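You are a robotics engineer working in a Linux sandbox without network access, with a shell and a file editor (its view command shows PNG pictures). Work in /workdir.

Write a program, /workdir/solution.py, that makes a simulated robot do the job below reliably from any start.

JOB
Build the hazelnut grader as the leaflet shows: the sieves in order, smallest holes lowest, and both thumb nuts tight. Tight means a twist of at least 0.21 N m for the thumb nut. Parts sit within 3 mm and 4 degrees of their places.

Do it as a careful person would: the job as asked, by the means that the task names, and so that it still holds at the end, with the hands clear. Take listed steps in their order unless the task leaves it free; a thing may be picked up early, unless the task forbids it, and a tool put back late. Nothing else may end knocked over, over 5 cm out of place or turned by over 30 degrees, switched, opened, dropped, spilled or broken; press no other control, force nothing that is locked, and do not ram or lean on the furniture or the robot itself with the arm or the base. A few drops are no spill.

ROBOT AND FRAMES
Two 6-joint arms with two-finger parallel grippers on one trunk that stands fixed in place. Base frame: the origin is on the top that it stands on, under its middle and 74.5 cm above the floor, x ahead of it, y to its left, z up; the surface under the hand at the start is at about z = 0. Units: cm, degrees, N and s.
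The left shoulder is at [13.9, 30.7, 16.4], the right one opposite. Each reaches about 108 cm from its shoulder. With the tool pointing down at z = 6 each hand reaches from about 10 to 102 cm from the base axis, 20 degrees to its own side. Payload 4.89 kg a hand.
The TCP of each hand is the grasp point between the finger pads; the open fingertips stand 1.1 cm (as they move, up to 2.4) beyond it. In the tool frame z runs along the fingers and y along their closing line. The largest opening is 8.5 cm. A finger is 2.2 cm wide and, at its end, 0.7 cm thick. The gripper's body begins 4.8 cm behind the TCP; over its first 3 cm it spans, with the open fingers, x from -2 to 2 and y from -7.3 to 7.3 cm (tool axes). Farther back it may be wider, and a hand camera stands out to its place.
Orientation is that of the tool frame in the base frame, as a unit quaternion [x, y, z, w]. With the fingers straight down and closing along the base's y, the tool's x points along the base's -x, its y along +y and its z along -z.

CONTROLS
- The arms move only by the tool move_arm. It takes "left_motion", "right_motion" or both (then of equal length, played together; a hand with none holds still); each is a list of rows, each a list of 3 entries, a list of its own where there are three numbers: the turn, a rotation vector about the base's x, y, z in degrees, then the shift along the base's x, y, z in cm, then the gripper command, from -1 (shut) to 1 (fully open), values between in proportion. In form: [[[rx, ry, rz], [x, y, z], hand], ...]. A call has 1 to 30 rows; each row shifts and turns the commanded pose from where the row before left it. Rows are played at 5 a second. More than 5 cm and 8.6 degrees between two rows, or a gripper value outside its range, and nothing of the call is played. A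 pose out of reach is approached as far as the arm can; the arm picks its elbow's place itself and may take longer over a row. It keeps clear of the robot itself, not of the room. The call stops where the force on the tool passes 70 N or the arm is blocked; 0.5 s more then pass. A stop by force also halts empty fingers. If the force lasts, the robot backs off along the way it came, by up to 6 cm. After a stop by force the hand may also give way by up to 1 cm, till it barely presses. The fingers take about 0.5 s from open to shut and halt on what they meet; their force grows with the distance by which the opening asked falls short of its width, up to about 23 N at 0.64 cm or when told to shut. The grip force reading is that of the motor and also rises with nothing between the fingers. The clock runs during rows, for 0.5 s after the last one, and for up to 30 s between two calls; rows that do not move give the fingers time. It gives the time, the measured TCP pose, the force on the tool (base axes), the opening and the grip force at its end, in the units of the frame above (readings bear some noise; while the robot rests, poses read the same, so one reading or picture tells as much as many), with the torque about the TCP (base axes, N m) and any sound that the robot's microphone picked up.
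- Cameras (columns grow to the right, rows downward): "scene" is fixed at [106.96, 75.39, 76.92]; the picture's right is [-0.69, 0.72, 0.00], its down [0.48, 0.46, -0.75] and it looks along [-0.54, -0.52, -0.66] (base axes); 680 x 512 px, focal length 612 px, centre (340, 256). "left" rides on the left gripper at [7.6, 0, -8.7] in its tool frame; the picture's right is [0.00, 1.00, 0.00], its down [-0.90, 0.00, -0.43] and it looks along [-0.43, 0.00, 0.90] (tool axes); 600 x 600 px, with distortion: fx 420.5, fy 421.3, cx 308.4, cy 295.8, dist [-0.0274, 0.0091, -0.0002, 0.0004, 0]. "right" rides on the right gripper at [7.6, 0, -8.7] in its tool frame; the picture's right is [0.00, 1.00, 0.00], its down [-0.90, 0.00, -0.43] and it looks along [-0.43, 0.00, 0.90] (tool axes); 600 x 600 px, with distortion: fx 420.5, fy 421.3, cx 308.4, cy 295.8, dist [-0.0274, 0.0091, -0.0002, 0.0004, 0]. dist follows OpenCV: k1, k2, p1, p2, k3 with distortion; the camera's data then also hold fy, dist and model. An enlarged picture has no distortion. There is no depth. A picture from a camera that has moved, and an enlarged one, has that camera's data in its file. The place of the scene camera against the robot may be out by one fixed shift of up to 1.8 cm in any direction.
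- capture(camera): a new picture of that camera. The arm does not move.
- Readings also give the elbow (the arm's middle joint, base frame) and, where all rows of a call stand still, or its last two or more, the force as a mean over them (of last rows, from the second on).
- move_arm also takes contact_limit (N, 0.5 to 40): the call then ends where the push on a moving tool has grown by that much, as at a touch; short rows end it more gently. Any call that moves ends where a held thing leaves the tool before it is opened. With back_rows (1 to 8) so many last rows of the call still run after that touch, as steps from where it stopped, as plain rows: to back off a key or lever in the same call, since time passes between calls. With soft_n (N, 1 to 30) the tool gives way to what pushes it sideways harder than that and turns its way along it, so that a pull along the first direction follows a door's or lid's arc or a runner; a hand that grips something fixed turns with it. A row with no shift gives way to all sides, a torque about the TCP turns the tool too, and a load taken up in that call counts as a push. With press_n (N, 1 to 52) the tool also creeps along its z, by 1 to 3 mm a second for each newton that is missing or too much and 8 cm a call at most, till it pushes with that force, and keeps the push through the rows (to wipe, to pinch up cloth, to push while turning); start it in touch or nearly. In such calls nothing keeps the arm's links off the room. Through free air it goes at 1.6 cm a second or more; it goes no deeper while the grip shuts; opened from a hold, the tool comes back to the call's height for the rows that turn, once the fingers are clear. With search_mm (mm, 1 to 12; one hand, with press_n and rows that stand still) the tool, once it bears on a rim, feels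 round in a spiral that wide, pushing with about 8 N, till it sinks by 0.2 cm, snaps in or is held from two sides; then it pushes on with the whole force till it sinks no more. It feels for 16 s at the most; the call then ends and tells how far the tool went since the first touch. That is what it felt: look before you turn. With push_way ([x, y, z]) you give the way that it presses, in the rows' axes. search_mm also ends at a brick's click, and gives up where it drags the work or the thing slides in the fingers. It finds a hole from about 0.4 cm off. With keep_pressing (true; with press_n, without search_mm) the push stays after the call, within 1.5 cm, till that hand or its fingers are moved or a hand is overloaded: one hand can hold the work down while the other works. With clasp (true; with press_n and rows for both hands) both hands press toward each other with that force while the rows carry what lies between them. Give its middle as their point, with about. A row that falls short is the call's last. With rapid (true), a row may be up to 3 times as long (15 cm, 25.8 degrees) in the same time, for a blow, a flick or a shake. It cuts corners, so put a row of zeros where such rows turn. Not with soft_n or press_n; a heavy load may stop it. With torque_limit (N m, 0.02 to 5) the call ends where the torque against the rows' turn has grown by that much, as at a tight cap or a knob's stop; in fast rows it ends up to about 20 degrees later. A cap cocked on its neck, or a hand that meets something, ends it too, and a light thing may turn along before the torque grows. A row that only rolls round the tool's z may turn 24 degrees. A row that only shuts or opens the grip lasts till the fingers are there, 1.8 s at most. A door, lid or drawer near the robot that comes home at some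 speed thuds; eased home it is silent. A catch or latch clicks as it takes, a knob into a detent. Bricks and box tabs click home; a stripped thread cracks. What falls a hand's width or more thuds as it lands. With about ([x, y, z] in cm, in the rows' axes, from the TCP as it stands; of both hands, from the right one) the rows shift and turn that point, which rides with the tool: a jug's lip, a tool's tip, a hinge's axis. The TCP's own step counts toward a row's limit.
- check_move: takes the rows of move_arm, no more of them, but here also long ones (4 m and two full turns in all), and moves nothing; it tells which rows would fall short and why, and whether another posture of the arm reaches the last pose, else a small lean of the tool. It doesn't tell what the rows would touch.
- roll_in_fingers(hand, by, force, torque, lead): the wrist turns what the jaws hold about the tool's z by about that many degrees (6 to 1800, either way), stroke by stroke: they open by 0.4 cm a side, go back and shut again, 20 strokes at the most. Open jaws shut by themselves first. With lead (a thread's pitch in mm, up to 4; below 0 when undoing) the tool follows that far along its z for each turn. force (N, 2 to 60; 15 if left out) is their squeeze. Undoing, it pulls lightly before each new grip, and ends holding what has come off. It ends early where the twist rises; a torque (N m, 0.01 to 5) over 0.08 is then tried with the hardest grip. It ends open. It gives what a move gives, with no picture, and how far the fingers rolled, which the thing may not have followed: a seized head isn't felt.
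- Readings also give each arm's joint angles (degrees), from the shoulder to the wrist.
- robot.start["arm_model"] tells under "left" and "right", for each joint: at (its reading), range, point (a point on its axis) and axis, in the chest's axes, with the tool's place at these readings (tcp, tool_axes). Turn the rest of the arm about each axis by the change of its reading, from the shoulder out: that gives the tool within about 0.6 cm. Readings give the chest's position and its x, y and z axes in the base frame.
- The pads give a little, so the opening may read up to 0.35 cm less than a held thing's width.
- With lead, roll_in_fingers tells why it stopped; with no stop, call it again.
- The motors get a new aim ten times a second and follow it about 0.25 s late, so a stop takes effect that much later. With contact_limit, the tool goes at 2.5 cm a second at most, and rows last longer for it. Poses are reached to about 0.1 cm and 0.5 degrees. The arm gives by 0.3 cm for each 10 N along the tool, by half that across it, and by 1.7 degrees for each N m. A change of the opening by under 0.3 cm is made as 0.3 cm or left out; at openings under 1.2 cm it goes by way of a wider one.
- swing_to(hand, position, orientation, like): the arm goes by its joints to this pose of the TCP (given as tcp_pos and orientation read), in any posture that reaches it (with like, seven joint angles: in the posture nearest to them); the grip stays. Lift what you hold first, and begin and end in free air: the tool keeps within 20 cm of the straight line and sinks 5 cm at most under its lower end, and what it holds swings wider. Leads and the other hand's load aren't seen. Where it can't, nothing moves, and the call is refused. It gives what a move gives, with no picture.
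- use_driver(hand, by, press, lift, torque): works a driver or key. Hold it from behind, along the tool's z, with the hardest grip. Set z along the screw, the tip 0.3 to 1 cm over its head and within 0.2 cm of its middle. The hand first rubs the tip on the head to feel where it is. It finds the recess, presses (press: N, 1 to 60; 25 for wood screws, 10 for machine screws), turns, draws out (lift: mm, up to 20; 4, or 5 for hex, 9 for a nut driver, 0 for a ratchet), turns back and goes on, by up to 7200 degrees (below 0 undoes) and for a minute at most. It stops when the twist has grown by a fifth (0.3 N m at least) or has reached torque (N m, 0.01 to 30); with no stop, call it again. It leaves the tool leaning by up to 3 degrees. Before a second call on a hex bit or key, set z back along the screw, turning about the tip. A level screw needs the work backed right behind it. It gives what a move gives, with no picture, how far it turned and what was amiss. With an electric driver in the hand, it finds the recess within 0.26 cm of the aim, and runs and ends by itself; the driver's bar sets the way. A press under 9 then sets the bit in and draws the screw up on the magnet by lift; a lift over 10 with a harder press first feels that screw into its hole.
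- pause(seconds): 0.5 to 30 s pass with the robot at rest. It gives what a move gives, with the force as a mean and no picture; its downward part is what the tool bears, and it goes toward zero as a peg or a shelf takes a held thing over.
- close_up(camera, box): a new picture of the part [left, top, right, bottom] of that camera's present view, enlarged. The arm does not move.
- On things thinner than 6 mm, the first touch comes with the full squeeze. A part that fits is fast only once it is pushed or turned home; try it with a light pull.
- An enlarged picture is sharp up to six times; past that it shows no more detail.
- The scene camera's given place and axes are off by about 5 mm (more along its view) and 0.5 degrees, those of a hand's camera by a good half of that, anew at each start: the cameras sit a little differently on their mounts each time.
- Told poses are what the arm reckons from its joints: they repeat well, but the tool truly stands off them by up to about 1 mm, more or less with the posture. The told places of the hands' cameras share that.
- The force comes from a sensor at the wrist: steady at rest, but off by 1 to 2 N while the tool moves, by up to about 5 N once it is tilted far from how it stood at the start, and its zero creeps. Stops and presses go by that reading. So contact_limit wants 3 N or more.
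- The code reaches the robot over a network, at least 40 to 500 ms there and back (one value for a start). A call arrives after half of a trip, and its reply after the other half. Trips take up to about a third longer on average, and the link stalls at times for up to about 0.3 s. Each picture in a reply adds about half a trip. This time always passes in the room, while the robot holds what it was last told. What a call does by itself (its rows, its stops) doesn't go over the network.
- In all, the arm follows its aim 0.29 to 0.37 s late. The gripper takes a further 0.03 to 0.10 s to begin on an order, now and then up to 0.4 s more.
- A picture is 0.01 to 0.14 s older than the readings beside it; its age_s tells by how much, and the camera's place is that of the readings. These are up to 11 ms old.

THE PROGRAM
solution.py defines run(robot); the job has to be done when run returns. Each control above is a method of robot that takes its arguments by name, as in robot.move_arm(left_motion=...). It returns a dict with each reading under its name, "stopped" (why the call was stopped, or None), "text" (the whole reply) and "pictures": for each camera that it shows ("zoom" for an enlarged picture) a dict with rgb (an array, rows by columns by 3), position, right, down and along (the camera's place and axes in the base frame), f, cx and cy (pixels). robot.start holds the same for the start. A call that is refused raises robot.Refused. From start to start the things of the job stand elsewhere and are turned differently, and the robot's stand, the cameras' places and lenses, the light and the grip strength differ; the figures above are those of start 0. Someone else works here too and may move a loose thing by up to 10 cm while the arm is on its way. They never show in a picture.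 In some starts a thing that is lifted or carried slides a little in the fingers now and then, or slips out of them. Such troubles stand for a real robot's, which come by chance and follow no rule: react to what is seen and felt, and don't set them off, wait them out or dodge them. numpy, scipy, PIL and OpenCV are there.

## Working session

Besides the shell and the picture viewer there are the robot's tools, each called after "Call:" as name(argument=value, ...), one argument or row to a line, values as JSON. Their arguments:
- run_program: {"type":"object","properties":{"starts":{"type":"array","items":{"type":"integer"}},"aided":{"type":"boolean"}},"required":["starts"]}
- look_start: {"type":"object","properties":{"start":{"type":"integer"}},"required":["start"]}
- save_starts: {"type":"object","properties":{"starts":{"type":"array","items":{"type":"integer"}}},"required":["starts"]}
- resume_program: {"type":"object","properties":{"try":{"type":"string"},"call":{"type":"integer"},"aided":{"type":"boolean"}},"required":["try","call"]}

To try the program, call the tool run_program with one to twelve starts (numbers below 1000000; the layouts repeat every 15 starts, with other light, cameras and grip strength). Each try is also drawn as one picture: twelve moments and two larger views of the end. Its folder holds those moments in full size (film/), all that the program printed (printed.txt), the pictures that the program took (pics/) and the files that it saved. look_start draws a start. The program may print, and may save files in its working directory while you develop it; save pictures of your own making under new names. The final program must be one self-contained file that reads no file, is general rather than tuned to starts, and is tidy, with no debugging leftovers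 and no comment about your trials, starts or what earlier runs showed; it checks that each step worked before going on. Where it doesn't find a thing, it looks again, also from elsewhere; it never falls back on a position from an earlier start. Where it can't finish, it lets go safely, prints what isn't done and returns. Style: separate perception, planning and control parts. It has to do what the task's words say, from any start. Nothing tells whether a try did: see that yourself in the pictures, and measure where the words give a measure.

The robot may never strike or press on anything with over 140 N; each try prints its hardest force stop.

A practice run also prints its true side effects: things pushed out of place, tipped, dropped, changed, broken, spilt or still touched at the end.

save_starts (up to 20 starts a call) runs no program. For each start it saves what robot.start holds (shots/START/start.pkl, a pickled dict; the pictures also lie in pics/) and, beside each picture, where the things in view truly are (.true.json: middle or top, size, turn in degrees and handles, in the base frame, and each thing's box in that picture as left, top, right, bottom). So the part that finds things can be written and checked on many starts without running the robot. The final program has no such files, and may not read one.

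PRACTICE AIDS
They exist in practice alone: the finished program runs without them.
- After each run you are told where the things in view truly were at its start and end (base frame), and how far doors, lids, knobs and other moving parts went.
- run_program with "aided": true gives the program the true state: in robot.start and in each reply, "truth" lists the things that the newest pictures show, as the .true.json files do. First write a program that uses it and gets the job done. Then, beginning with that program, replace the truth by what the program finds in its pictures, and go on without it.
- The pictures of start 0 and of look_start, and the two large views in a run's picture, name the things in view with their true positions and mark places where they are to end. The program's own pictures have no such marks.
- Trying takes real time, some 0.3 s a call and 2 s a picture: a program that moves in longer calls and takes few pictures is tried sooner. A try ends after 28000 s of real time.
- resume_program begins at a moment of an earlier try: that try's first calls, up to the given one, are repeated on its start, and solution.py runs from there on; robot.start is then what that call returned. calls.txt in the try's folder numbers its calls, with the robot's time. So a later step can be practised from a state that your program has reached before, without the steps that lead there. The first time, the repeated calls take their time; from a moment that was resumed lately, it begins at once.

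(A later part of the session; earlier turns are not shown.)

```bash
cd /workdir && sed -n 330,642p src/d_control.py
```

```text
        """An arm, and the pose of a free corner of the mat that a washer lies on."""
        for arm in self.stations(near=washer.frame[1, 3]):
            for fit in likely_parts(arm.look(), SQUARE_MAT):
                on_mat = np.abs(transform(inverse(fit.frame), washer.frame[:3, 3])).max() < MAT_SIDE / 2
                if on_mat and fit.support > CLEARLY_SEEN:
                    return arm, plan_corner(arm.side, at_height(fit.frame, MAT), self.obstacles(but=washer))
        raise Setback("a washer lies flat where it can't be picked up")

    def find_nest(self, arm, step, tool):
        """The place of the next part in the stack: on the stand's axis, as near as the rim below lets it."""
        arm.travel(pose(at_height(self.stand, TRANSIT_HEIGHT)[:3, 3] - 5.0 * tool[:3, 0], tool[:3, :3]))
        view = arm.look_past_load()
        stand = fit_level([view], self.stand_kind, self.stand, 0.8, 0.2, 3.0)
        if stand.support < SEEN:
            raise Setback("the stand is no longer where it was")
        self.stand = at_height(stand.frame, BENCH)
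        place = step.seat(self.stand)[:3, 3]
        if not self.done:
            return place
        rim = fit_level([view], self.done[-1].kind, self.done[-1].seat(self.stand), 0.4, 0.3)
        if rim.support < SEEN:
            raise Setback("the top of the stack can't be made out")
        stray = (rim.frame[:3, 3] - place) * [1, 1, 0]
        return place + stray * max(0.0, 1 - 0.06 / max(np.linalg.norm(stray), 1e-6))

    def find_seat(self, arm, step, yaw):
        """The pose that the load is to have, as its own arm's camera sees the stand."""
        tool = arm.holding_at(upright(step.seat(self.stand)[:3, 3], yaw))
        if step.kind.spigot:
            return upright(self.find_nest(arm, step, tool), yaw)
        if step.post:
            return upright(self.find_post(arm, step.post, tool_yaw(tool)) + (step.top - POST_TIP) * Z, yaw)
        first, second = (self.find_post(arm, post, tool_yaw(tool)) for post in (-1, 1))
        if abs(np.linalg.norm(second - first) - 2 * POST_OFFSET) > 0.2:
            raise Setback("the posts can't be made out")
        self.stand = upright((first + second) / 2 * [1, 1, 0], np.degrees(np.arctan2(*(second - first)[1::-1])))
        return upright(step.seat(self.stand)[:3, 3], yaw + wrapped(yaw_of(self.stand) - yaw, 180.0))

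    def measure(self, arm, part, grip):
        """Looks at a part from just above it and corrects its pose; gives the views."""
        kind = part.kind
        hover = shifted(part.frame @ grip, standoff(kind) * Z)
        if kind.small:
            views = self.stereo(arm, hover, part.frame[:3, 3], 2.6)
        else:
            arm.travel(hover)
            views = [arm.look_at(kind, part.frame, 1.0)]
        fit = fit_loose(views, kind, part.frame, 0.9 if kind.small else 1.2, 1.0)
        if fit.support < SEEN:
            raise Setback(f"the {kind.name} is no longer where it was")
        part.frame = fit.frame
        if part.on_rest:
            part.frame = rest_direction(views, part.frame)
        return views

    def make_sure_of(self, arm, part):
        """A last look at a part that the fingers are about to touch."""
        view = arm.look_at(part.kind, part.frame, 0.6)
        if fit_level([view], part.kind, part.frame, 0.3, 0.3, 2.0).support < SEEN:
            raise Setback(f"the {part.kind.name} is no longer under the fingers")

    def see_load(self, arm):
        """Corrects the pose of the part in the fingers; tells whether it could be made out."""
        load = arm.load
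        fit = fit_held(arm.look_at(load.kind, arm.tool @ load.frame, 0.9), load.kind, load.frame)
        if fit.support > SEEN:
            load.frame = fit.frame
        return fit.support > SEEN

    def inspect(self, arm, step):
        """Lifts the open hand off a part that it has let go; gives the part's pose."""
        arm.move(shifted(arm.tool, standoff(step.kind) * Z), pace=2.0)
        span = step.span(self.stand)
        views = self.stereo(arm, arm.tool, span, 0.8) if step.post else [arm.look(span, 0.8)]
        fit = fit_in_place(views, step.kind, step.seat(self.stand), step.entry)
        print("   placed", np.round(fit.frame[:3, 3] - step.seat(self.stand)[:3, 3], 2), round(tilt_of(fit.frame), 1), round(fit.support, 2))
        if fit.support < SEEN:
            raise Setback(f"the {step.kind.name} is not in its place")
        return fit.frame

    def look_over_place(self, step):
        """Finds the stand anew; gives an arm above a step's place and the pose of the part there, or None."""
        self.find_stand()
        arm, seat = self.arm_for(self.stand[:3, 3]), step.seat(self.stand)
        views = self.stereo(arm, tool_down(at_height(seat, TRANSIT_HEIGHT)[:3, 3]), step.span(self.stand), 0.8)
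        fit, least = fit_in_place(views, step.kind, seat, step.entry), CLEARLY_SEEN
        if step.kind.spigot and self.done:  # the rim below looks much the same
            least = max(least, fit_level(views, self.done[-1].kind, self.done[-1].seat(self.stand), 0.4, 0.3).support)
        print("   over", np.round(fit.frame[:3, 3] - seat[:3, 3], 2), round(tilt_of(fit.frame), 1), round(fit.support, 2), round(least, 2))
        return arm, fit.frame if fit.support > least else None

    # ---------------------------------------------------------------- handling

    def next_part(self, step):
        """The loose part for a step, brought to lie so that it can be taken upright."""
        for _ in range(5):
            if not self.candidates(step.kind):
                self.survey(step.kind)
            part = min(self.candidates(step.kind), key=lambda part: (part.fallen or part.lies_flat, -part.support))
            arm = self.arm_for(part.frame[:3, 3])
            if part.lies_flat:
                self.perch(part)
            if not part.kind.rolls or not part.fallen and plan_grip(arm.side, part, step.seat(self.stand), self.obstacles(but=part)):
                return part
            self.tip(arm, part)
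        raise Setback(f"the {step.kind.name} won't stand up")

    def choose_grip(self, arm, part, step):
        plan = plan_grip(arm.side, part, step.seat(self.stand), self.obstacles(but=part))
        if plan is None:
            raise Setback(f"there is no room for the fingers at the {part.kind.name}")
        return plan

    def reach_around(self, arm, part, step):
        """Brings the open fingers down around a part; gives the grip and the yaw that the part is to get."""
        kind = part.kind
        arm.rise()
        arm.grip(open_width(kind))
        grip, yaw = self.choose_grip(arm, part, step)
        self.measure(arm, part, grip)
        if kind.small:
            grip, yaw = self.choose_grip(arm, part, step)
        tool = part.frame @ grip
        arm.move(at_height(tool, arm.tool[2, 3]), shifted(tool, (kind.grip_depth + 1.8) * Z))
        arm.move(shifted(tool, (kind.grip_depth + 0.6) * Z), pace=0.6)
        self.make_sure_of(arm, part)
        if arm.feel(tool, 0.3) and arm.tool[2, 3] - tool[2, 3] > kind.overhang + 0.3:
            raise Setback(f"the fingers met something at the {kind.name}")
        return grip, yaw

    def take(self, arm, part, step):
        """Grips a part; gives the yaw that it is to have in its place."""
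        grip, yaw = self.reach_around(arm, part, step)
        arm.grip(part.kind.grip_to)
        if not part.kind.is_held(arm.opening):
            raise Setback(f"the fingers missed the {part.kind.name}")
        held = inverse(arm.tool) @ part.frame
        held[1, 3] = inverse(grip)[1, 3]
        arm.load, arm.taken_at = Part(part.kind, held), arm.tool
        self.loose = [other for other in self.loose if other is not part]
        if part.on_rest:
            self.rests.append(Part(REST, part.frame))
        if part.kind is SIEVE and abs(part.foot - MAT) < 0.4:
            self.vacant.append(at_height(part.frame, MAT)[:3, 3])
        arm.move(shifted(arm.tool, 2.0 * Z), pace=0.6)
        if not self.see_load(arm):
            raise Setback(f"the {part.kind.name} can't be made out in the fingers")
        if part.kind.small:
            arm.move(climb(arm.side, arm.tool, arm.opening, self.obstacles()), pace=3.0)
        return yaw

    def tip(self, arm, part):
        """Takes a part with a leaning hand and lays it down on a vacant place, turned toward upright."""
        self.loose.remove(part)
        arm.rise()
        arm.grip(open_width(part.kind))
        arm.travel(*raised_clear(arm.side, [tool_down(part.middle + 7.0 * Z)], arm.opening, self.obstacles()))
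        part = identify(arm.look(part.middle, 2.6), [part.kind], upright(part.middle + 0.5 * Z), part.foot)
        if not part:
            return
        plan = plan_tipping(arm.side, part, self.vacant, self.obstacles())
        if plan is None:
            raise Setback(f"there is no room to stand the {part.kind.name} up")
        taking, placing = plan
        print("   tip", np.round(part.middle, 1), np.round(part.frame[:3, 2], 1), [(np.round(t[:3, 3], 1), round(tool_yaw(t)), round(tilt_of(t)), round(merit(arm.side, t, part.kind, self.obstacles()), 1)) for t in plan])
        arm.travel(shifted(taking, 4.0 * Z))
        arm.move(shifted(taking, 2.5 * Z), pace=0.6)
        arm.feel(taking, 0.3)
        arm.grip(part.kind.grip_to)
        if not part.kind.is_held(arm.opening):
            raise Setback(f"the fingers missed the {part.kind.name}")
        arm.load, arm.taken_at = Part(part.kind, inverse(arm.tool) @ part.frame), arm.tool
        arm.put_down(placing)
        arm.rise()

    def perch(self, washer):
        """Drags a flat washer, which can't be pinched, onto a corner of the mat, where its sides stand free."""
        arm, corner = self.find_corner(washer)
        for _ in range(25):
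            arm.grip(open_width(WASHER))
            views = self.measure(arm, washer, tool_down(2.0 * Z, -yaw_of(washer.frame)))
            if plan_distance(washer.frame, corner) < 3.0:
                corner = locate(views, corner_outline, corner, (0.4, 0.4, 0, 0, 0, 0), 0.05, (1, 1, 0.05, 0, 0, 2)).frame
            if plan_distance(washer.frame, corner @ pose(-PERCH * X)) < 0.08:
                washer.frame = upright(washer.frame[:3, 3], yaw_of(corner))
                return
            stroke = plan_stroke(arm.side, washer, corner, self.obstacles(but=washer))
            if stroke is None:
                break
            print("   stroke", np.round(washer.frame[:3, 3], 2), np.round(stroke[1][:2, 3], 2), round(tool_yaw(stroke[0])), np.round(corner[:2, 3], 2))
            arm.grip(0.0)
            arm.move(at_height(stroke[0], arm.tool[2, 3]), shifted(stroke[0], 2.5 * Z))
            self.make_sure_of(arm, washer)
            arm.drag(*stroke)
            washer.frame = shifted(washer.frame, 0.9 * (stroke[1] - stroke[0])[:3, 3])
        raise Setback("a washer can't be brought to the mat's corner")

    def bring_over(self, arm, step, seat):
        """Brings the load to a little above where it enters its place, and looks how it sits in the fingers."""
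        above = arm.holding_at(shifted(seat, (step.entry + 1.6) * Z))
        arm.move(at_height(above, max(arm.tool[2, 3], above[2, 3])), above, pace=3.0)
        if not self.see_load(arm):
            raise Setback(f"the {step.kind.name} can't be made out in the fingers")
        arm.move(arm.holding_at(shifted(seat, (step.entry + 0.9) * Z)), pace=0.4)

    def insert(self, arm, step, seat):
        """Feels for the way in at one aim after another; tells whether the load is in far enough to be let go."""
        for aim in step.aims(seat):
            arm.move(arm.holding_at(shifted(aim, (step.entry + 0.35) * Z)), pace=0.4)
            touched = arm.feel(arm.holding_at(shifted(aim, -0.7 * Z)), 0.1 if step.post else 0.15)
            seen = self.see_load(arm)
            reached = arm.tool @ arm.load.frame
            short = reached[2, 3] - step.top
            print("   down", np.round(reached[:3, 3] - seat[:3, 3], 2), round(tilt_of(reached), 1), touched, seen)
            if touched and step.has_entered(reached) and (seen or short < 0.5):
                return True
            arm.move(shifted(arm.tool, (max(step.entry - short, 0.0) + (0.7 if seen else 1.5)) * Z), pace=0.4)
            if not seen:
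                break
        return False

    def set_down(self, arm, step, yaw):
        """Lowers the load into its place and lets go of it there."""
        for _ in range(3):
            seat = self.find_seat(arm, step, yaw)
            self.bring_over(arm, step, seat)
            if self.insert(arm, step, seat):
                return arm.release()
        raise Setback(f"the {step.kind.name} won't go into its place")

    def free_hands(self):
        """Lays down what is held, lets go of what is pinched and lifts both hands clear."""
        for arm in self.arms.values():
            if arm.load:
                arm.put_down(arm.taken_at)
            if arm.asked_opening < max(arm.opening - 0.1, 0.5):
                arm.grip(arm.opening + 1.2)
            arm.rise()

    # ---------------------------------------------------------------- the steps

    def install(self, step, part):
        """Takes a part to its place; gives the arm that did it and the part's pose there."""
        arm = self.arm_for(part.frame[:3, 3])
        self.set_down(arm, step, self.take(arm, part, step))
        frame = self.inspect(arm, step)
        if not step.is_placed(frame, self.stand):
            raise Setback(f"the {step.kind.name} sits askew")
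        return arm, frame

    def tighten(self, arm, step, frame):
        """Runs a nut down its thread onto its washer, pulls it up firmly and tries whether it holds."""
        self.reach_around(arm, Part(NUT, upright(frame[:3, 3], yaw_of(frame))), step)
        if any(arm.screw(1080.0, TIGHT) for _ in range(4)):
            for _ in range(2):
                arm.screw(60.0, FIRM)
        tight = arm.screw(30.0, TIGHT)
        if not step.is_seated(self.inspect(arm, step), self.stand) or not tight:
            raise Setback("a thumb nut is not tight on its washer")

    def do_step(self, step, resumed):
        """One attempt at a step. A resumed one begins with a look at how far the last one got."""
        arm, frame = self.look_over_place(step) if resumed else (None, None)
        if frame is None:
            arm, frame = self.install(step, self.next_part(step))
        elif not step.is_placed(frame, self.stand):
            arm, frame = self.install(step, Part(step.kind, frame))
        if step.kind is NUT:
            self.tighten(arm, step, frame)

    def retry(self, action):
        """Does an action, which is told whether it follows a setback; then nothing is taken to be where it was."""
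        for attempt in range(ATTEMPTS):
            try:
                if attempt:
                    self.free_hands()
                    self.loose = []
                return action(attempt > 0)
            except Setback as setback:
                if attempt == ATTEMPTS - 1:
                    raise
                print(f"Setback: {setback}.")

    def prepare(self):
        for arm in self.arms.values():
            arm.rise(SURVEY_HEIGHT)
        self.retry(lambda _: self.find_stand())
        for arm in self.arms.values():
            self.retry(lambda _: self.calibrate(arm))

    def advance(self):
        self.retry(lambda resumed: self.do_step(self.to_do[0], resumed))
        self.done.append(self.to_do.pop(0))

    def withdraw(self):
        self.free_hands()
        for side, arm in self.arms.items():
            arm.travel(tool_down(PARKING[side]))


def run(robot):
    builder = Builder(robot)
    try:
        builder.prepare()
        while builder.to_do:
            builder.advance()
        print("The grader is built and both thumb nuts are tight.")
    except Setback as setback:
        print(f"Giving up: {setback}. Not done: {', '.join(step.kind.name for step in builder.to_do)}.")
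    try:
        builder.retry(lambda _: builder.withdraw())
    except Setback as setback:
        print(f"The hands could not withdraw: {setback}.")
```

```bash
cd /workdir && cat dev/build.py dev/wrap.py dev/k7.py dev/k6.py dev/replay.py dev/ik.py dev/ik2.py dev/w6.py dev/ed.py; nproc
```

```text
# usage: build.py [final] [stop=N] [state=path] [hook=file]
import sys,glob
src=''.join(open(f).read() for f in sorted(glob.glob('/workdir/src/[a-e]_*.py')))
a=dict(x.split('=') if '=' in x else (x,1) for x in sys.argv[1:])
if 'final' not in a:
    src+=open('/workdir/dev/wrap.py').read()
    if 'attempts' in a: src+=f"DEV['attempts']={a['attempts']}\n"
    if 'stop' in a: src+=f"DEV['stop_after']={a['stop']}\n"
    if 'state' in a: src+=f"DEV['state']={open(a['state'],'rb').read()!r}\n"
    if 'hook' in a: src+=open(a['hook']).read()+"\nDEV['hook']=hook\n"
compile(src,'solution.py','exec'); open('/workdir/solution.py','w').write(src); print(len(src.splitlines()),'lines')


# ---- dev wrapper ----
import pickle as _pk, os as _os, time as _tm, traceback as _tb, sys as _sys
DEV = dict(stop_after=None, state=None, hook=None)
import builtins as _bi
def print(*a):
    if not DEV.get('write', True): return _bi.print(*a)
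    with open('log.txt', 'a') as f: _bi.print(*a, file=f)
    if str(a[0]).startswith(('Setback', 'Giv', '== end', '== x')): _bi.print(str(a[0])[:70])
class _Log:
    def __init__(s): s.n = 0; s.f = open('rec.pkl', 'wb') if DEV.get('write', True) else None
    def __len__(s): return s.n
    def append(s, e):
        s.n += 1
        if s.f: _pk.dump(e, s.f); s.f.flush()
class _Rec:
    def __init__(s, r):
        s._r = r; s.Refused = r.Refused; s.start = r.start; s.log = _Log(); s.t = r.start.get('t'); s.truth = r.start.get('truth')
        s.log.append(('start', {'state': DEV['state']}, s._strip(r.start)))
    def _strip(s, rep):
        if not s.log.f: return None
        d = dict(rep); d['pictures'] = {k: {**v, 'rgb': cv2.imencode('.png', v['rgb'], [cv2.IMWRITE_PNG_COMPRESSION, 1])[1]} for k, v in rep.get('pictures', {}).items() if k != 'scene' and v['rgb'].size}
        return d
    def __getattr__(s, name):
        def f(**k):
            rep = getattr(s._r, name)(**k); s.log.append((name, k, s._strip(rep))); s.t = rep.get('t', s.t)
            if rep.get('stopped') and 'as much as was asked' not in rep['stopped'] and name != 'roll_in_fingers': print('   stop', len(s.log) - 1, name, rep['stopped'][:90])
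            return rep
        return f
def _state(b):
    P = lambda p: p and (p.kind.name, p.frame, p.support, p.holes)
    return dict(rests=[p.frame for p in b.rests], vacant=b.vacant, stand=b.stand, loose=[P(p) for p in b.loose], done=len(b.done),
                arms={k: (a.told_mount, a.mount, a.asked_opening, P(a.load), {**a.lens, 'rgb': np.zeros((600, 600, 0))}, a.tool, a.opening) for k, a in b.arms.items()})
def _restore(robot, st):
    K = {k.name: k for g in GROUPS for k in g}; P = lambda p: p and Part(K[p[0]], *p[1:])
    robot.start = dict(robot.start); robot.start['pictures'] = {k: v[4] for k, v in st['arms'].items()}
    if 'left_tcp_pos' not in robot.start: robot.start.update({k: v for k, v in robot.pause(seconds=.5).items() if k != 'pictures'})
    b = Builder(robot); b.stand = st['stand']; b.vacant = st.get("vacant") or [np.array([x, y, .8]) for x in (37.9, 50.9) for y in (33.5, 47)]; b.rests = [Part(REST, f) for f in st.get("rests", [])]; b.loose = [P(p) for p in st['loose']]
    for _ in range(st['done']): b.done.append(b.to_do.pop(0))
    for k, v in st['arms'].items():
        a = b.arms[k]; a.told_mount, a.mount, a.asked_opening = v[:3]; a.load = P(v[3])
    return b
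def _mark(b, rec, name):
    _pk.dump(_state(b), open(f'state_{name}.pkl', 'wb')); print(f'== {name} call {len(rec.log) - 1} t {rec.t}')
def run(robot):
    rec = _Rec(robot); b = None; globals()['ATTEMPTS'] = DEV.get('attempts', ATTEMPTS)
    try:
        if DEV['state']:
            b = _restore(rec, _pk.loads(DEV['state']))
        else:
            b = Builder(rec)
            if DEV['hook'] and not globals().get('FULL'):
                for arm in b.arms.values(): arm.rise(SURVEY_HEIGHT)
                b.find_stand(); b.calibrate(b.arms['left'])
            else: b.prepare()
            _mark(b, rec, 0)
        if DEV['hook']: DEV['hook'](b, rec)
        else:
            while b.to_do and len(b.done) != DEV['stop_after']:
                b.advance(); _mark(b, rec, len(b.done))
            if not b.to_do: b.withdraw(); _mark(b, rec, 'end')
    except BaseException:
        print(_tb.format_exc()[-900:])
        if b: _mark(b, rec, 'x')
FULL = True
LAYOUT_X = [43.54, 51.9, 41.67, 51.02, 44.51, 43.13, 51.82, 44.22, 47.98, 55.22, 47.53, 54.65, 44.96, 56.27, 40.72]
def _truth(rec, *names):
    r = rec.pause(seconds=.5)
    return [(t['name'][:6], t['centre'], t['yaw'], t['tilt']) for t in r.get('truth', []) if any(n in t['name'] for n in names)]
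def arm_drop(b, rec, choose):
    """opens the fingers once, at the row of a carry that choose(positions of the load) gives"""
    armed = [True]
    for arm in b.arms.values():
        def call(control, arm=arm, **k):
            key = arm.side + '_motion'
            if control == 'move_arm' and arm.load and armed[0] and 'contact_limit' not in k and len(k[key]) > 9:
                at = (arm.tool @ arm.load.frame)[:3, 3] + np.cumsum([r[1] for r in k[key]], axis=0)
                i = choose(at)
                if i is not None:
                    w = 2 * (arm.load.kind.grip_width + .9) / 8.5 - 1; name = arm.load.kind.name
                    k[key] = ([[a, s, h if j < i else w] for j, (a, s, h) in enumerate(k[key][:i + 2])] + [[[0] * 3, [0] * 3, w]] * 5)[:30]
                    armed[0] = False; r = Arm.call(arm, control, **k); print('   DROP', name, i, r[arm.side + '_tcp_pos'], len(rec.log)); arm.asked_opening = r[arm.side + '_grip_width']; return r
            return Arm.call(arm, control, **k)
        arm.call = call
    return armed
def over_others(b, rng):
    def choose(at):
        others = [p.frame[:2, 3] for p in b.loose if not p.kind.small]
        ok = [i for i, p in enumerate(at) if p[2] > 26 and others and min(np.linalg.norm(p[:2] - o) for o in others) < 7 and i < 23]
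        return int(rng.choice(ok)) if ok else None
    return choose
def anywhere_level(rng):
    def choose(at):
        ok = [i for i in range(1, min(len(at), 23)) if at[i][2] > 26 and np.linalg.norm((at[i] - at[i - 1])[:2]) > 1]
        return int(rng.choice(ok)) if ok else None
    return choose
def hook(b, rec):
    lay = int(np.argmin(np.abs(np.array(LAYOUT_X) - rec.start['left_tcp_pos'][0]))); rng = np.random.default_rng(lay + SEED); print('layout', lay); drops = 0
    while b.to_do and b.to_do[0].kind is not BUFFER and drops < 4:
        step = b.to_do[0]
        armed = arm_drop(b, rec, over_others(b, rng) if (lay + len(b.done)) % 3 and step.kind in (PAN, SIEVE) else anywhere_level(rng))
        try: b.advance(); _mark(b, rec, len(b.done)); drops += not armed[0]
        except Setback as s:
            print('Giving up', s); _mark(b, rec, f'f{len(b.done)}'); break
    b.withdraw(); _mark(b, rec, 'end')
SEED = 0
FULL = True
LAYOUT_X = [43.54, 51.9, 41.67, 51.02, 44.51, 43.13, 51.82, 44.22, 47.98, 55.22, 47.53, 54.65, 44.96, 56.27, 40.72]
def _truth(rec, *names):
    r = rec.pause(seconds=.5)
    return [(t['name'][:6], t['centre'], t['yaw'], t['tilt']) for t in r.get('truth', []) if any(n in t['name'] for n in names)]
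def arm_drop(b, rec, kind, row):
    """opens the fingers at a row of the carry, once"""
    arm = b.arms['left']; left = [row]
    def call(control, **k):
        if control == 'move_arm' and arm.load and arm.load.kind is kind and left[0] is not None and (len(k['left_motion']) > 9 and k['left_motion'][0][1][2] > 1.5 or left[0] < row):
            moving = [i for i, r in enumerate(k['left_motion']) if np.linalg.norm(r[1]) > 1]
            if left[0] < len(moving):
                i = moving[left[0]]; w = 2 * (kind.grip_width + .7) / 8.5 - 1
                k['left_motion'] = [[a, s, h if j < i else w] for j, (a, s, h) in enumerate(k['left_motion'][:i + 2])] + [[[0] * 3, [0] * 3, w]] * 5
                left[0] = None; r = Arm.call(arm, control, **k); print('   DROP', kind.name, row, r['left_tcp_pos'], len(rec.log)); arm.asked_opening = r['left_grip_width']; return r
            left[0] -= len(moving)
        return Arm.call(arm, control, **k)
    arm.call = call
def more_twist(b, rec):
    arm = b.arms['left']; step = b.done[-1]; frame = b.inspect(arm, step); b.reach_around(arm, Part(NUT, upright(frame[:3, 3], yaw_of(frame))), step)
    for t in (.21, .3, .4, .5, .7):
        globals()['TIGHT'] = t; arm.screw(90.0); arm.look_at(NUT, frame, 1.5); print('  twist', t, rec.log.n, _truth(rec, 'stand', 'nut'))
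    globals()['TIGHT'] = .3; arm.rise()
def hook(b, rec):
    lay = int(np.argmin(np.abs(np.array(LAYOUT_X) - rec.start['left_tcp_pos'][0]))); print('layout', lay); dead = set()
    rows = [3, 6, 9, 12, 5, 8, 11, 14]
    while b.to_do:
        step = b.to_do[0]
        if step.post in dead: b.to_do.pop(0); continue
        if step.post == 1: arm_drop(b, rec, step.kind, rows[(lay + 3 * [BUFFER, WASHER, NUT].index(step.kind)) % 8]) if (step.kind is not BUFFER or lay % 2) else None
        try: b.advance(); _mark(b, rec, len(b.done))
        except Setback as s:
            print('Giving up', s); _mark(b, rec, f'f{len(b.done)}')
            if not step.post: return
            dead.add(step.post); b.free_hands()
    if lay % 3 == 0 and b.done[-1].kind is NUT: more_twist(b, rec)
    b.withdraw(); _mark(b, rec, 'end')
# replay.py run [first last]: replays a recorded try through the current code; lists and draws the fits made in a range of calls
import sys,pickle,glob,time,os
import numpy as np, cv2
os.chdir('/workdir/tmp'); sys.path.insert(0,'/workdir/dev')
import h as H
S=H.S
exec(open('/workdir/dev/wrap.py').read(),S.__dict__); S.DEV['write']=False
def unpack(rep):
    d=dict(rep); d['pictures']={k:{**v,'rgb':cv2.imdecode(v['rgb'],1)} if v['rgb'].ndim<3 else v for k,v in rep['pictures'].items()}; return d
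def folder(run):
    a,_,b=str(run).partition('_'); return glob.glob(f'/workdir/runs/{int(a):03d}_start{b or "*"}')[0]
def load(run):
    f=open(folder(run)+'/rec.pkl','rb'); out=[]
    while True:
        try: out.append(pickle.load(f))
        except EOFError: return out[0] if isinstance(out[0],list) else out
def state(run,name): return pickle.load(open(folder(run)+f'/state_{name}.pkl','rb'))
def getview(run,i,name=0,log=None):
    log=log or load(run); st=state(run,name); nm,k,rep=log[i]; side=k['camera']; pic=list(unpack(rep)['pictures'].values())[0]
    w=next(r[side+'_grip_width'] for _,_,r in log[i::-1] if side+'_grip_width' in r)
    return S.View(pic,S.told_frame(pic)@S.inverse(st['arms'][side][0]),st['arms'][side][1],w)
def truth(log,i,*names): return [(t['name'],t['centre'],t['yaw'],t['tilt'],t['foot_top_z']) for t in log[i][2].get('truth',[]) if any(n in t['name'] for n in names)]
if __name__=='__main__':
    log=load(sys.argv[1]); a,b=int(sys.argv[2]),int(sys.argv[3])
    for i in range(a,min(b+1,len(log))):
        nm,k,r=log[i]; side=k.get('camera') or k.get('hand') or ('left' if 'left_motion' in k else 'right')
        if 't' in r and side+'_tcp_pos' in r:
            T=H.readpose(r,side)
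            print(i,nm[:5],side[0],r['t'],r[side+'_tcp_pos'],'yaw %.1f tilt %.1f'%(S.tool_yaw(T),S.tilt_of(T)),'w',r[side+'_grip_width'],'F',r[side+'_wrist_force'],'T',r[side+'_torque'],(r['stopped'] or '')[:60],*([truth(log,i,*sys.argv[4:])] if sys.argv[4:] else []))
        else: print(i,nm,side[0],k.get('box',''),*([truth(log,i,*sys.argv[4:])] if sys.argv[4:] else []))
import sys,pickle; sys.path.insert(0,'/workdir/dev')
from h import *
M=pickle.load(open('/workdir/shots/0/start.pkl','rb'))['arm_model']; CH=np.array([0,0,16.44]); J=[0,1,3,4,5,6]
def fk(side,q,all=False):
    m=M[side]; T=np.eye(4); pts=[]
    for j,a in zip(J,q):
        p=np.array(m['point'][j]); ax=np.array(m['axis'][j]); R=turn(ax/np.linalg.norm(ax)*(a-m['at'][j])); pts.append(transform(T,p)+CH); T=T@pose(p-R@p,R)
    out=shifted(T@pose(m['tcp'],Rotation.from_matrix(np.array(m['tool_axes']).T).as_matrix()),CH)
    return (out,pts) if all else out
def ik(side,T,q):
    def f(q):
        F=fk(side,q); return np.r_[F[:3,3]-T[:3,3],.3*turn_vector(F[:3,:3]@T[:3,:3].T)]
    r=least_squares(f,q,method='lm'); return r.x,np.abs(r.fun).max()
def q0(side): return np.array(M[side]['at'])[J]
def follow(side,poses,q=None):
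    q=q0(side) if q is None else q; T=fk(side,q); out=[q]; err=0
    for G in poses:
        for spin,sh in motion_rows(T,G,3.0):
            T=pose(T[:3,3]+sh,turn(spin)@T[:3,:3]); q,e=ik(side,T,q); out.append(q); err=max(err,e)
    out=np.array(out); rg=np.array(M[side]['range'])[J]
    return out,err,min((out-rg[:,0]).min(),(rg[:,1]-out).min()),np.abs(np.sin(np.radians(out[:,4]))).min(),np.abs(np.diff(out,axis=0)).max()
if __name__=='__main__':
  for place in [(35,0,45),(42,0,45),(50,0,45),(60,0,45),(42,0,55)]:
    for side,sg in (('left',-1),('right',1)):
      for bear in (-30,0,30):
        p=np.array(place,float); R=turn(bear*Z)@turn(sg*90*X)@DOWN
        T=pose(p-3*R[:,2],R); pre=tool_down(T[:3,3]-15*R[:,2],bear)
        o,e,lim,sing,jump=follow(side,[pre,pose(pre[:3,3],R),T]); print(place,side,bear,'z',R[:,2].round(1),'err %.2f lim %.0f sing %.2f jump %.0f'%(e,lim,sing,jump),o[-1].round())
from ik import *
def seg(a,b,n=8): return [a+(b-a)*t for t in np.linspace(0,1,n)]
def body(side,q):
    T,p=fk(side,q,True); return np.array(seg(p[1],p[2])+seg(p[2],p[3])+seg(p[3],p[4])+seg(p[4],p[5])+seg(p[5],transform(T,-7*Z)))
S.tool_yaw=lambda t: float(np.degrees(np.arctan2(-t[0,1],t[1,1])))
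for x,z in ((45,45),(50,45),(50,50),(55,45)):
  for gy in (-4.7,4.7):
    G=pose((x,gy,z),turn(-90*Y)@DOWN); R=pose((x+6,-gy,z),turn(90*Y)@DOWN)
    a=follow('left',[tool_down((45,35,33),60),tool_down((45,35,z),60),G]); b=follow('right',[tool_down((42,-30,z)),shifted(R,8*X),R])
    A,B=body('left',a[0][-1]),body('right',b[0][-1])
    print(x,z,gy,G[:3,2].round(),[('err %.2f lim %.0f sing %.2f jump %.0f'%o[1:],o[0][-1].round()) for o in (a,b)],'gap %.0f'%np.linalg.norm(A[:,None]-B,axis=2).min(),'low',A[np.argmin(A[8:,2])+8].round(),B[np.argmin(B[8:,2])+8].round(), 'x',A[8:,0].min().round())
import sys; sys.path.insert(0,'/workdir/dev')
from replay import *
from sol_mod import *
ims=[]
for run,ii,c,top in (('22_40',(77,80),(49.0,0.0),3.7),('22_46',(320,323),(53.9,30.7),3.7)):
    log=load(run); vs=[getview(run,i,0,log) for i in ii]
    def out(e,p=(4.32,4.66,4.99,.7,.88)):
        return [circle(p[0],0,100),circle(p[1],0,100),seen_past(circle(p[2],-p[3],100),e,p[1],-p[3],0),seen_through(circle(p[0],-p[4],100),e,p[0]-.05),near_side(circle(p[2],-2.9,100),e)]
    for v in vs:
        f=locate([v],out,upright((*c,top)),(.4,.4,0,0,0,0),.05,(1,1,.3,0,0,0),depth=.3); print(H.desc(f))
        res=[]
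        for k,rng in ((0,np.arange(4.2,4.6,.02)),(1,np.arange(4.5,4.8,.02)),(3,np.arange(.5,1,.025)),(4,np.arange(.5,1.2,.025))):
            s=[]
            for x in rng:
                p=[4.32,4.66,4.99,.7,.88]; p[k]=x; j={0:0,1:1,3:2,4:3}[k]
                s.append(refine([v],lambda e:[out(e,p)[j]],f.frame,(1e-3,)*3+(0,)*3,.01).support)
            res.append([(round(float(r),2),round(x,2)) for r,x in zip(rng,s) if x>.8*max(s)])
        print(*res,sep='\n')
        ims.append(H.draw(v,[(out,f.frame)],mask=False))
H.sheet([ims[0],ims[2]],2,'/workdir/tmp/a.png',800)
def edit(p,*pairs):
    p='/workdir/src/'+p; s=open(p).read()
    for a,b in pairs:
        assert a in s,(p,a[:60]); s=s.replace(a,b)
    open(p,'w').write(s)
def between(p,a,b,new):
    p='/workdir/src/'+p; s=open(p).read(); i=s.index(a); j=s.index(b,i) if b else len(s); open(p,'w').write(s[:i]+new+s[j:])
2
```

```bash
cd /workdir && cp -r src tmp/src_022 && python - <<'E'
p='dev/wrap.py'; s=open(p).read()
s=s.replace("return dict(rests=","return dict(sizes=b.hole_sizes, rests=").replace("b.loose = [P(p) for p in st['loose']]","b.loose = [P(p) for p in st['loose']]; b.hole_sizes = st.get('sizes', np.arange(.85, 1.5, .1))")
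open(p,'w').write(s)
E
python dev/build.py attempts=6 && df -h /workdir | tail -1 && du -sh runs
```

```text
1811 lines
/dev/vda        252G  9.6G   72G  12% /
8.1G	runs
```

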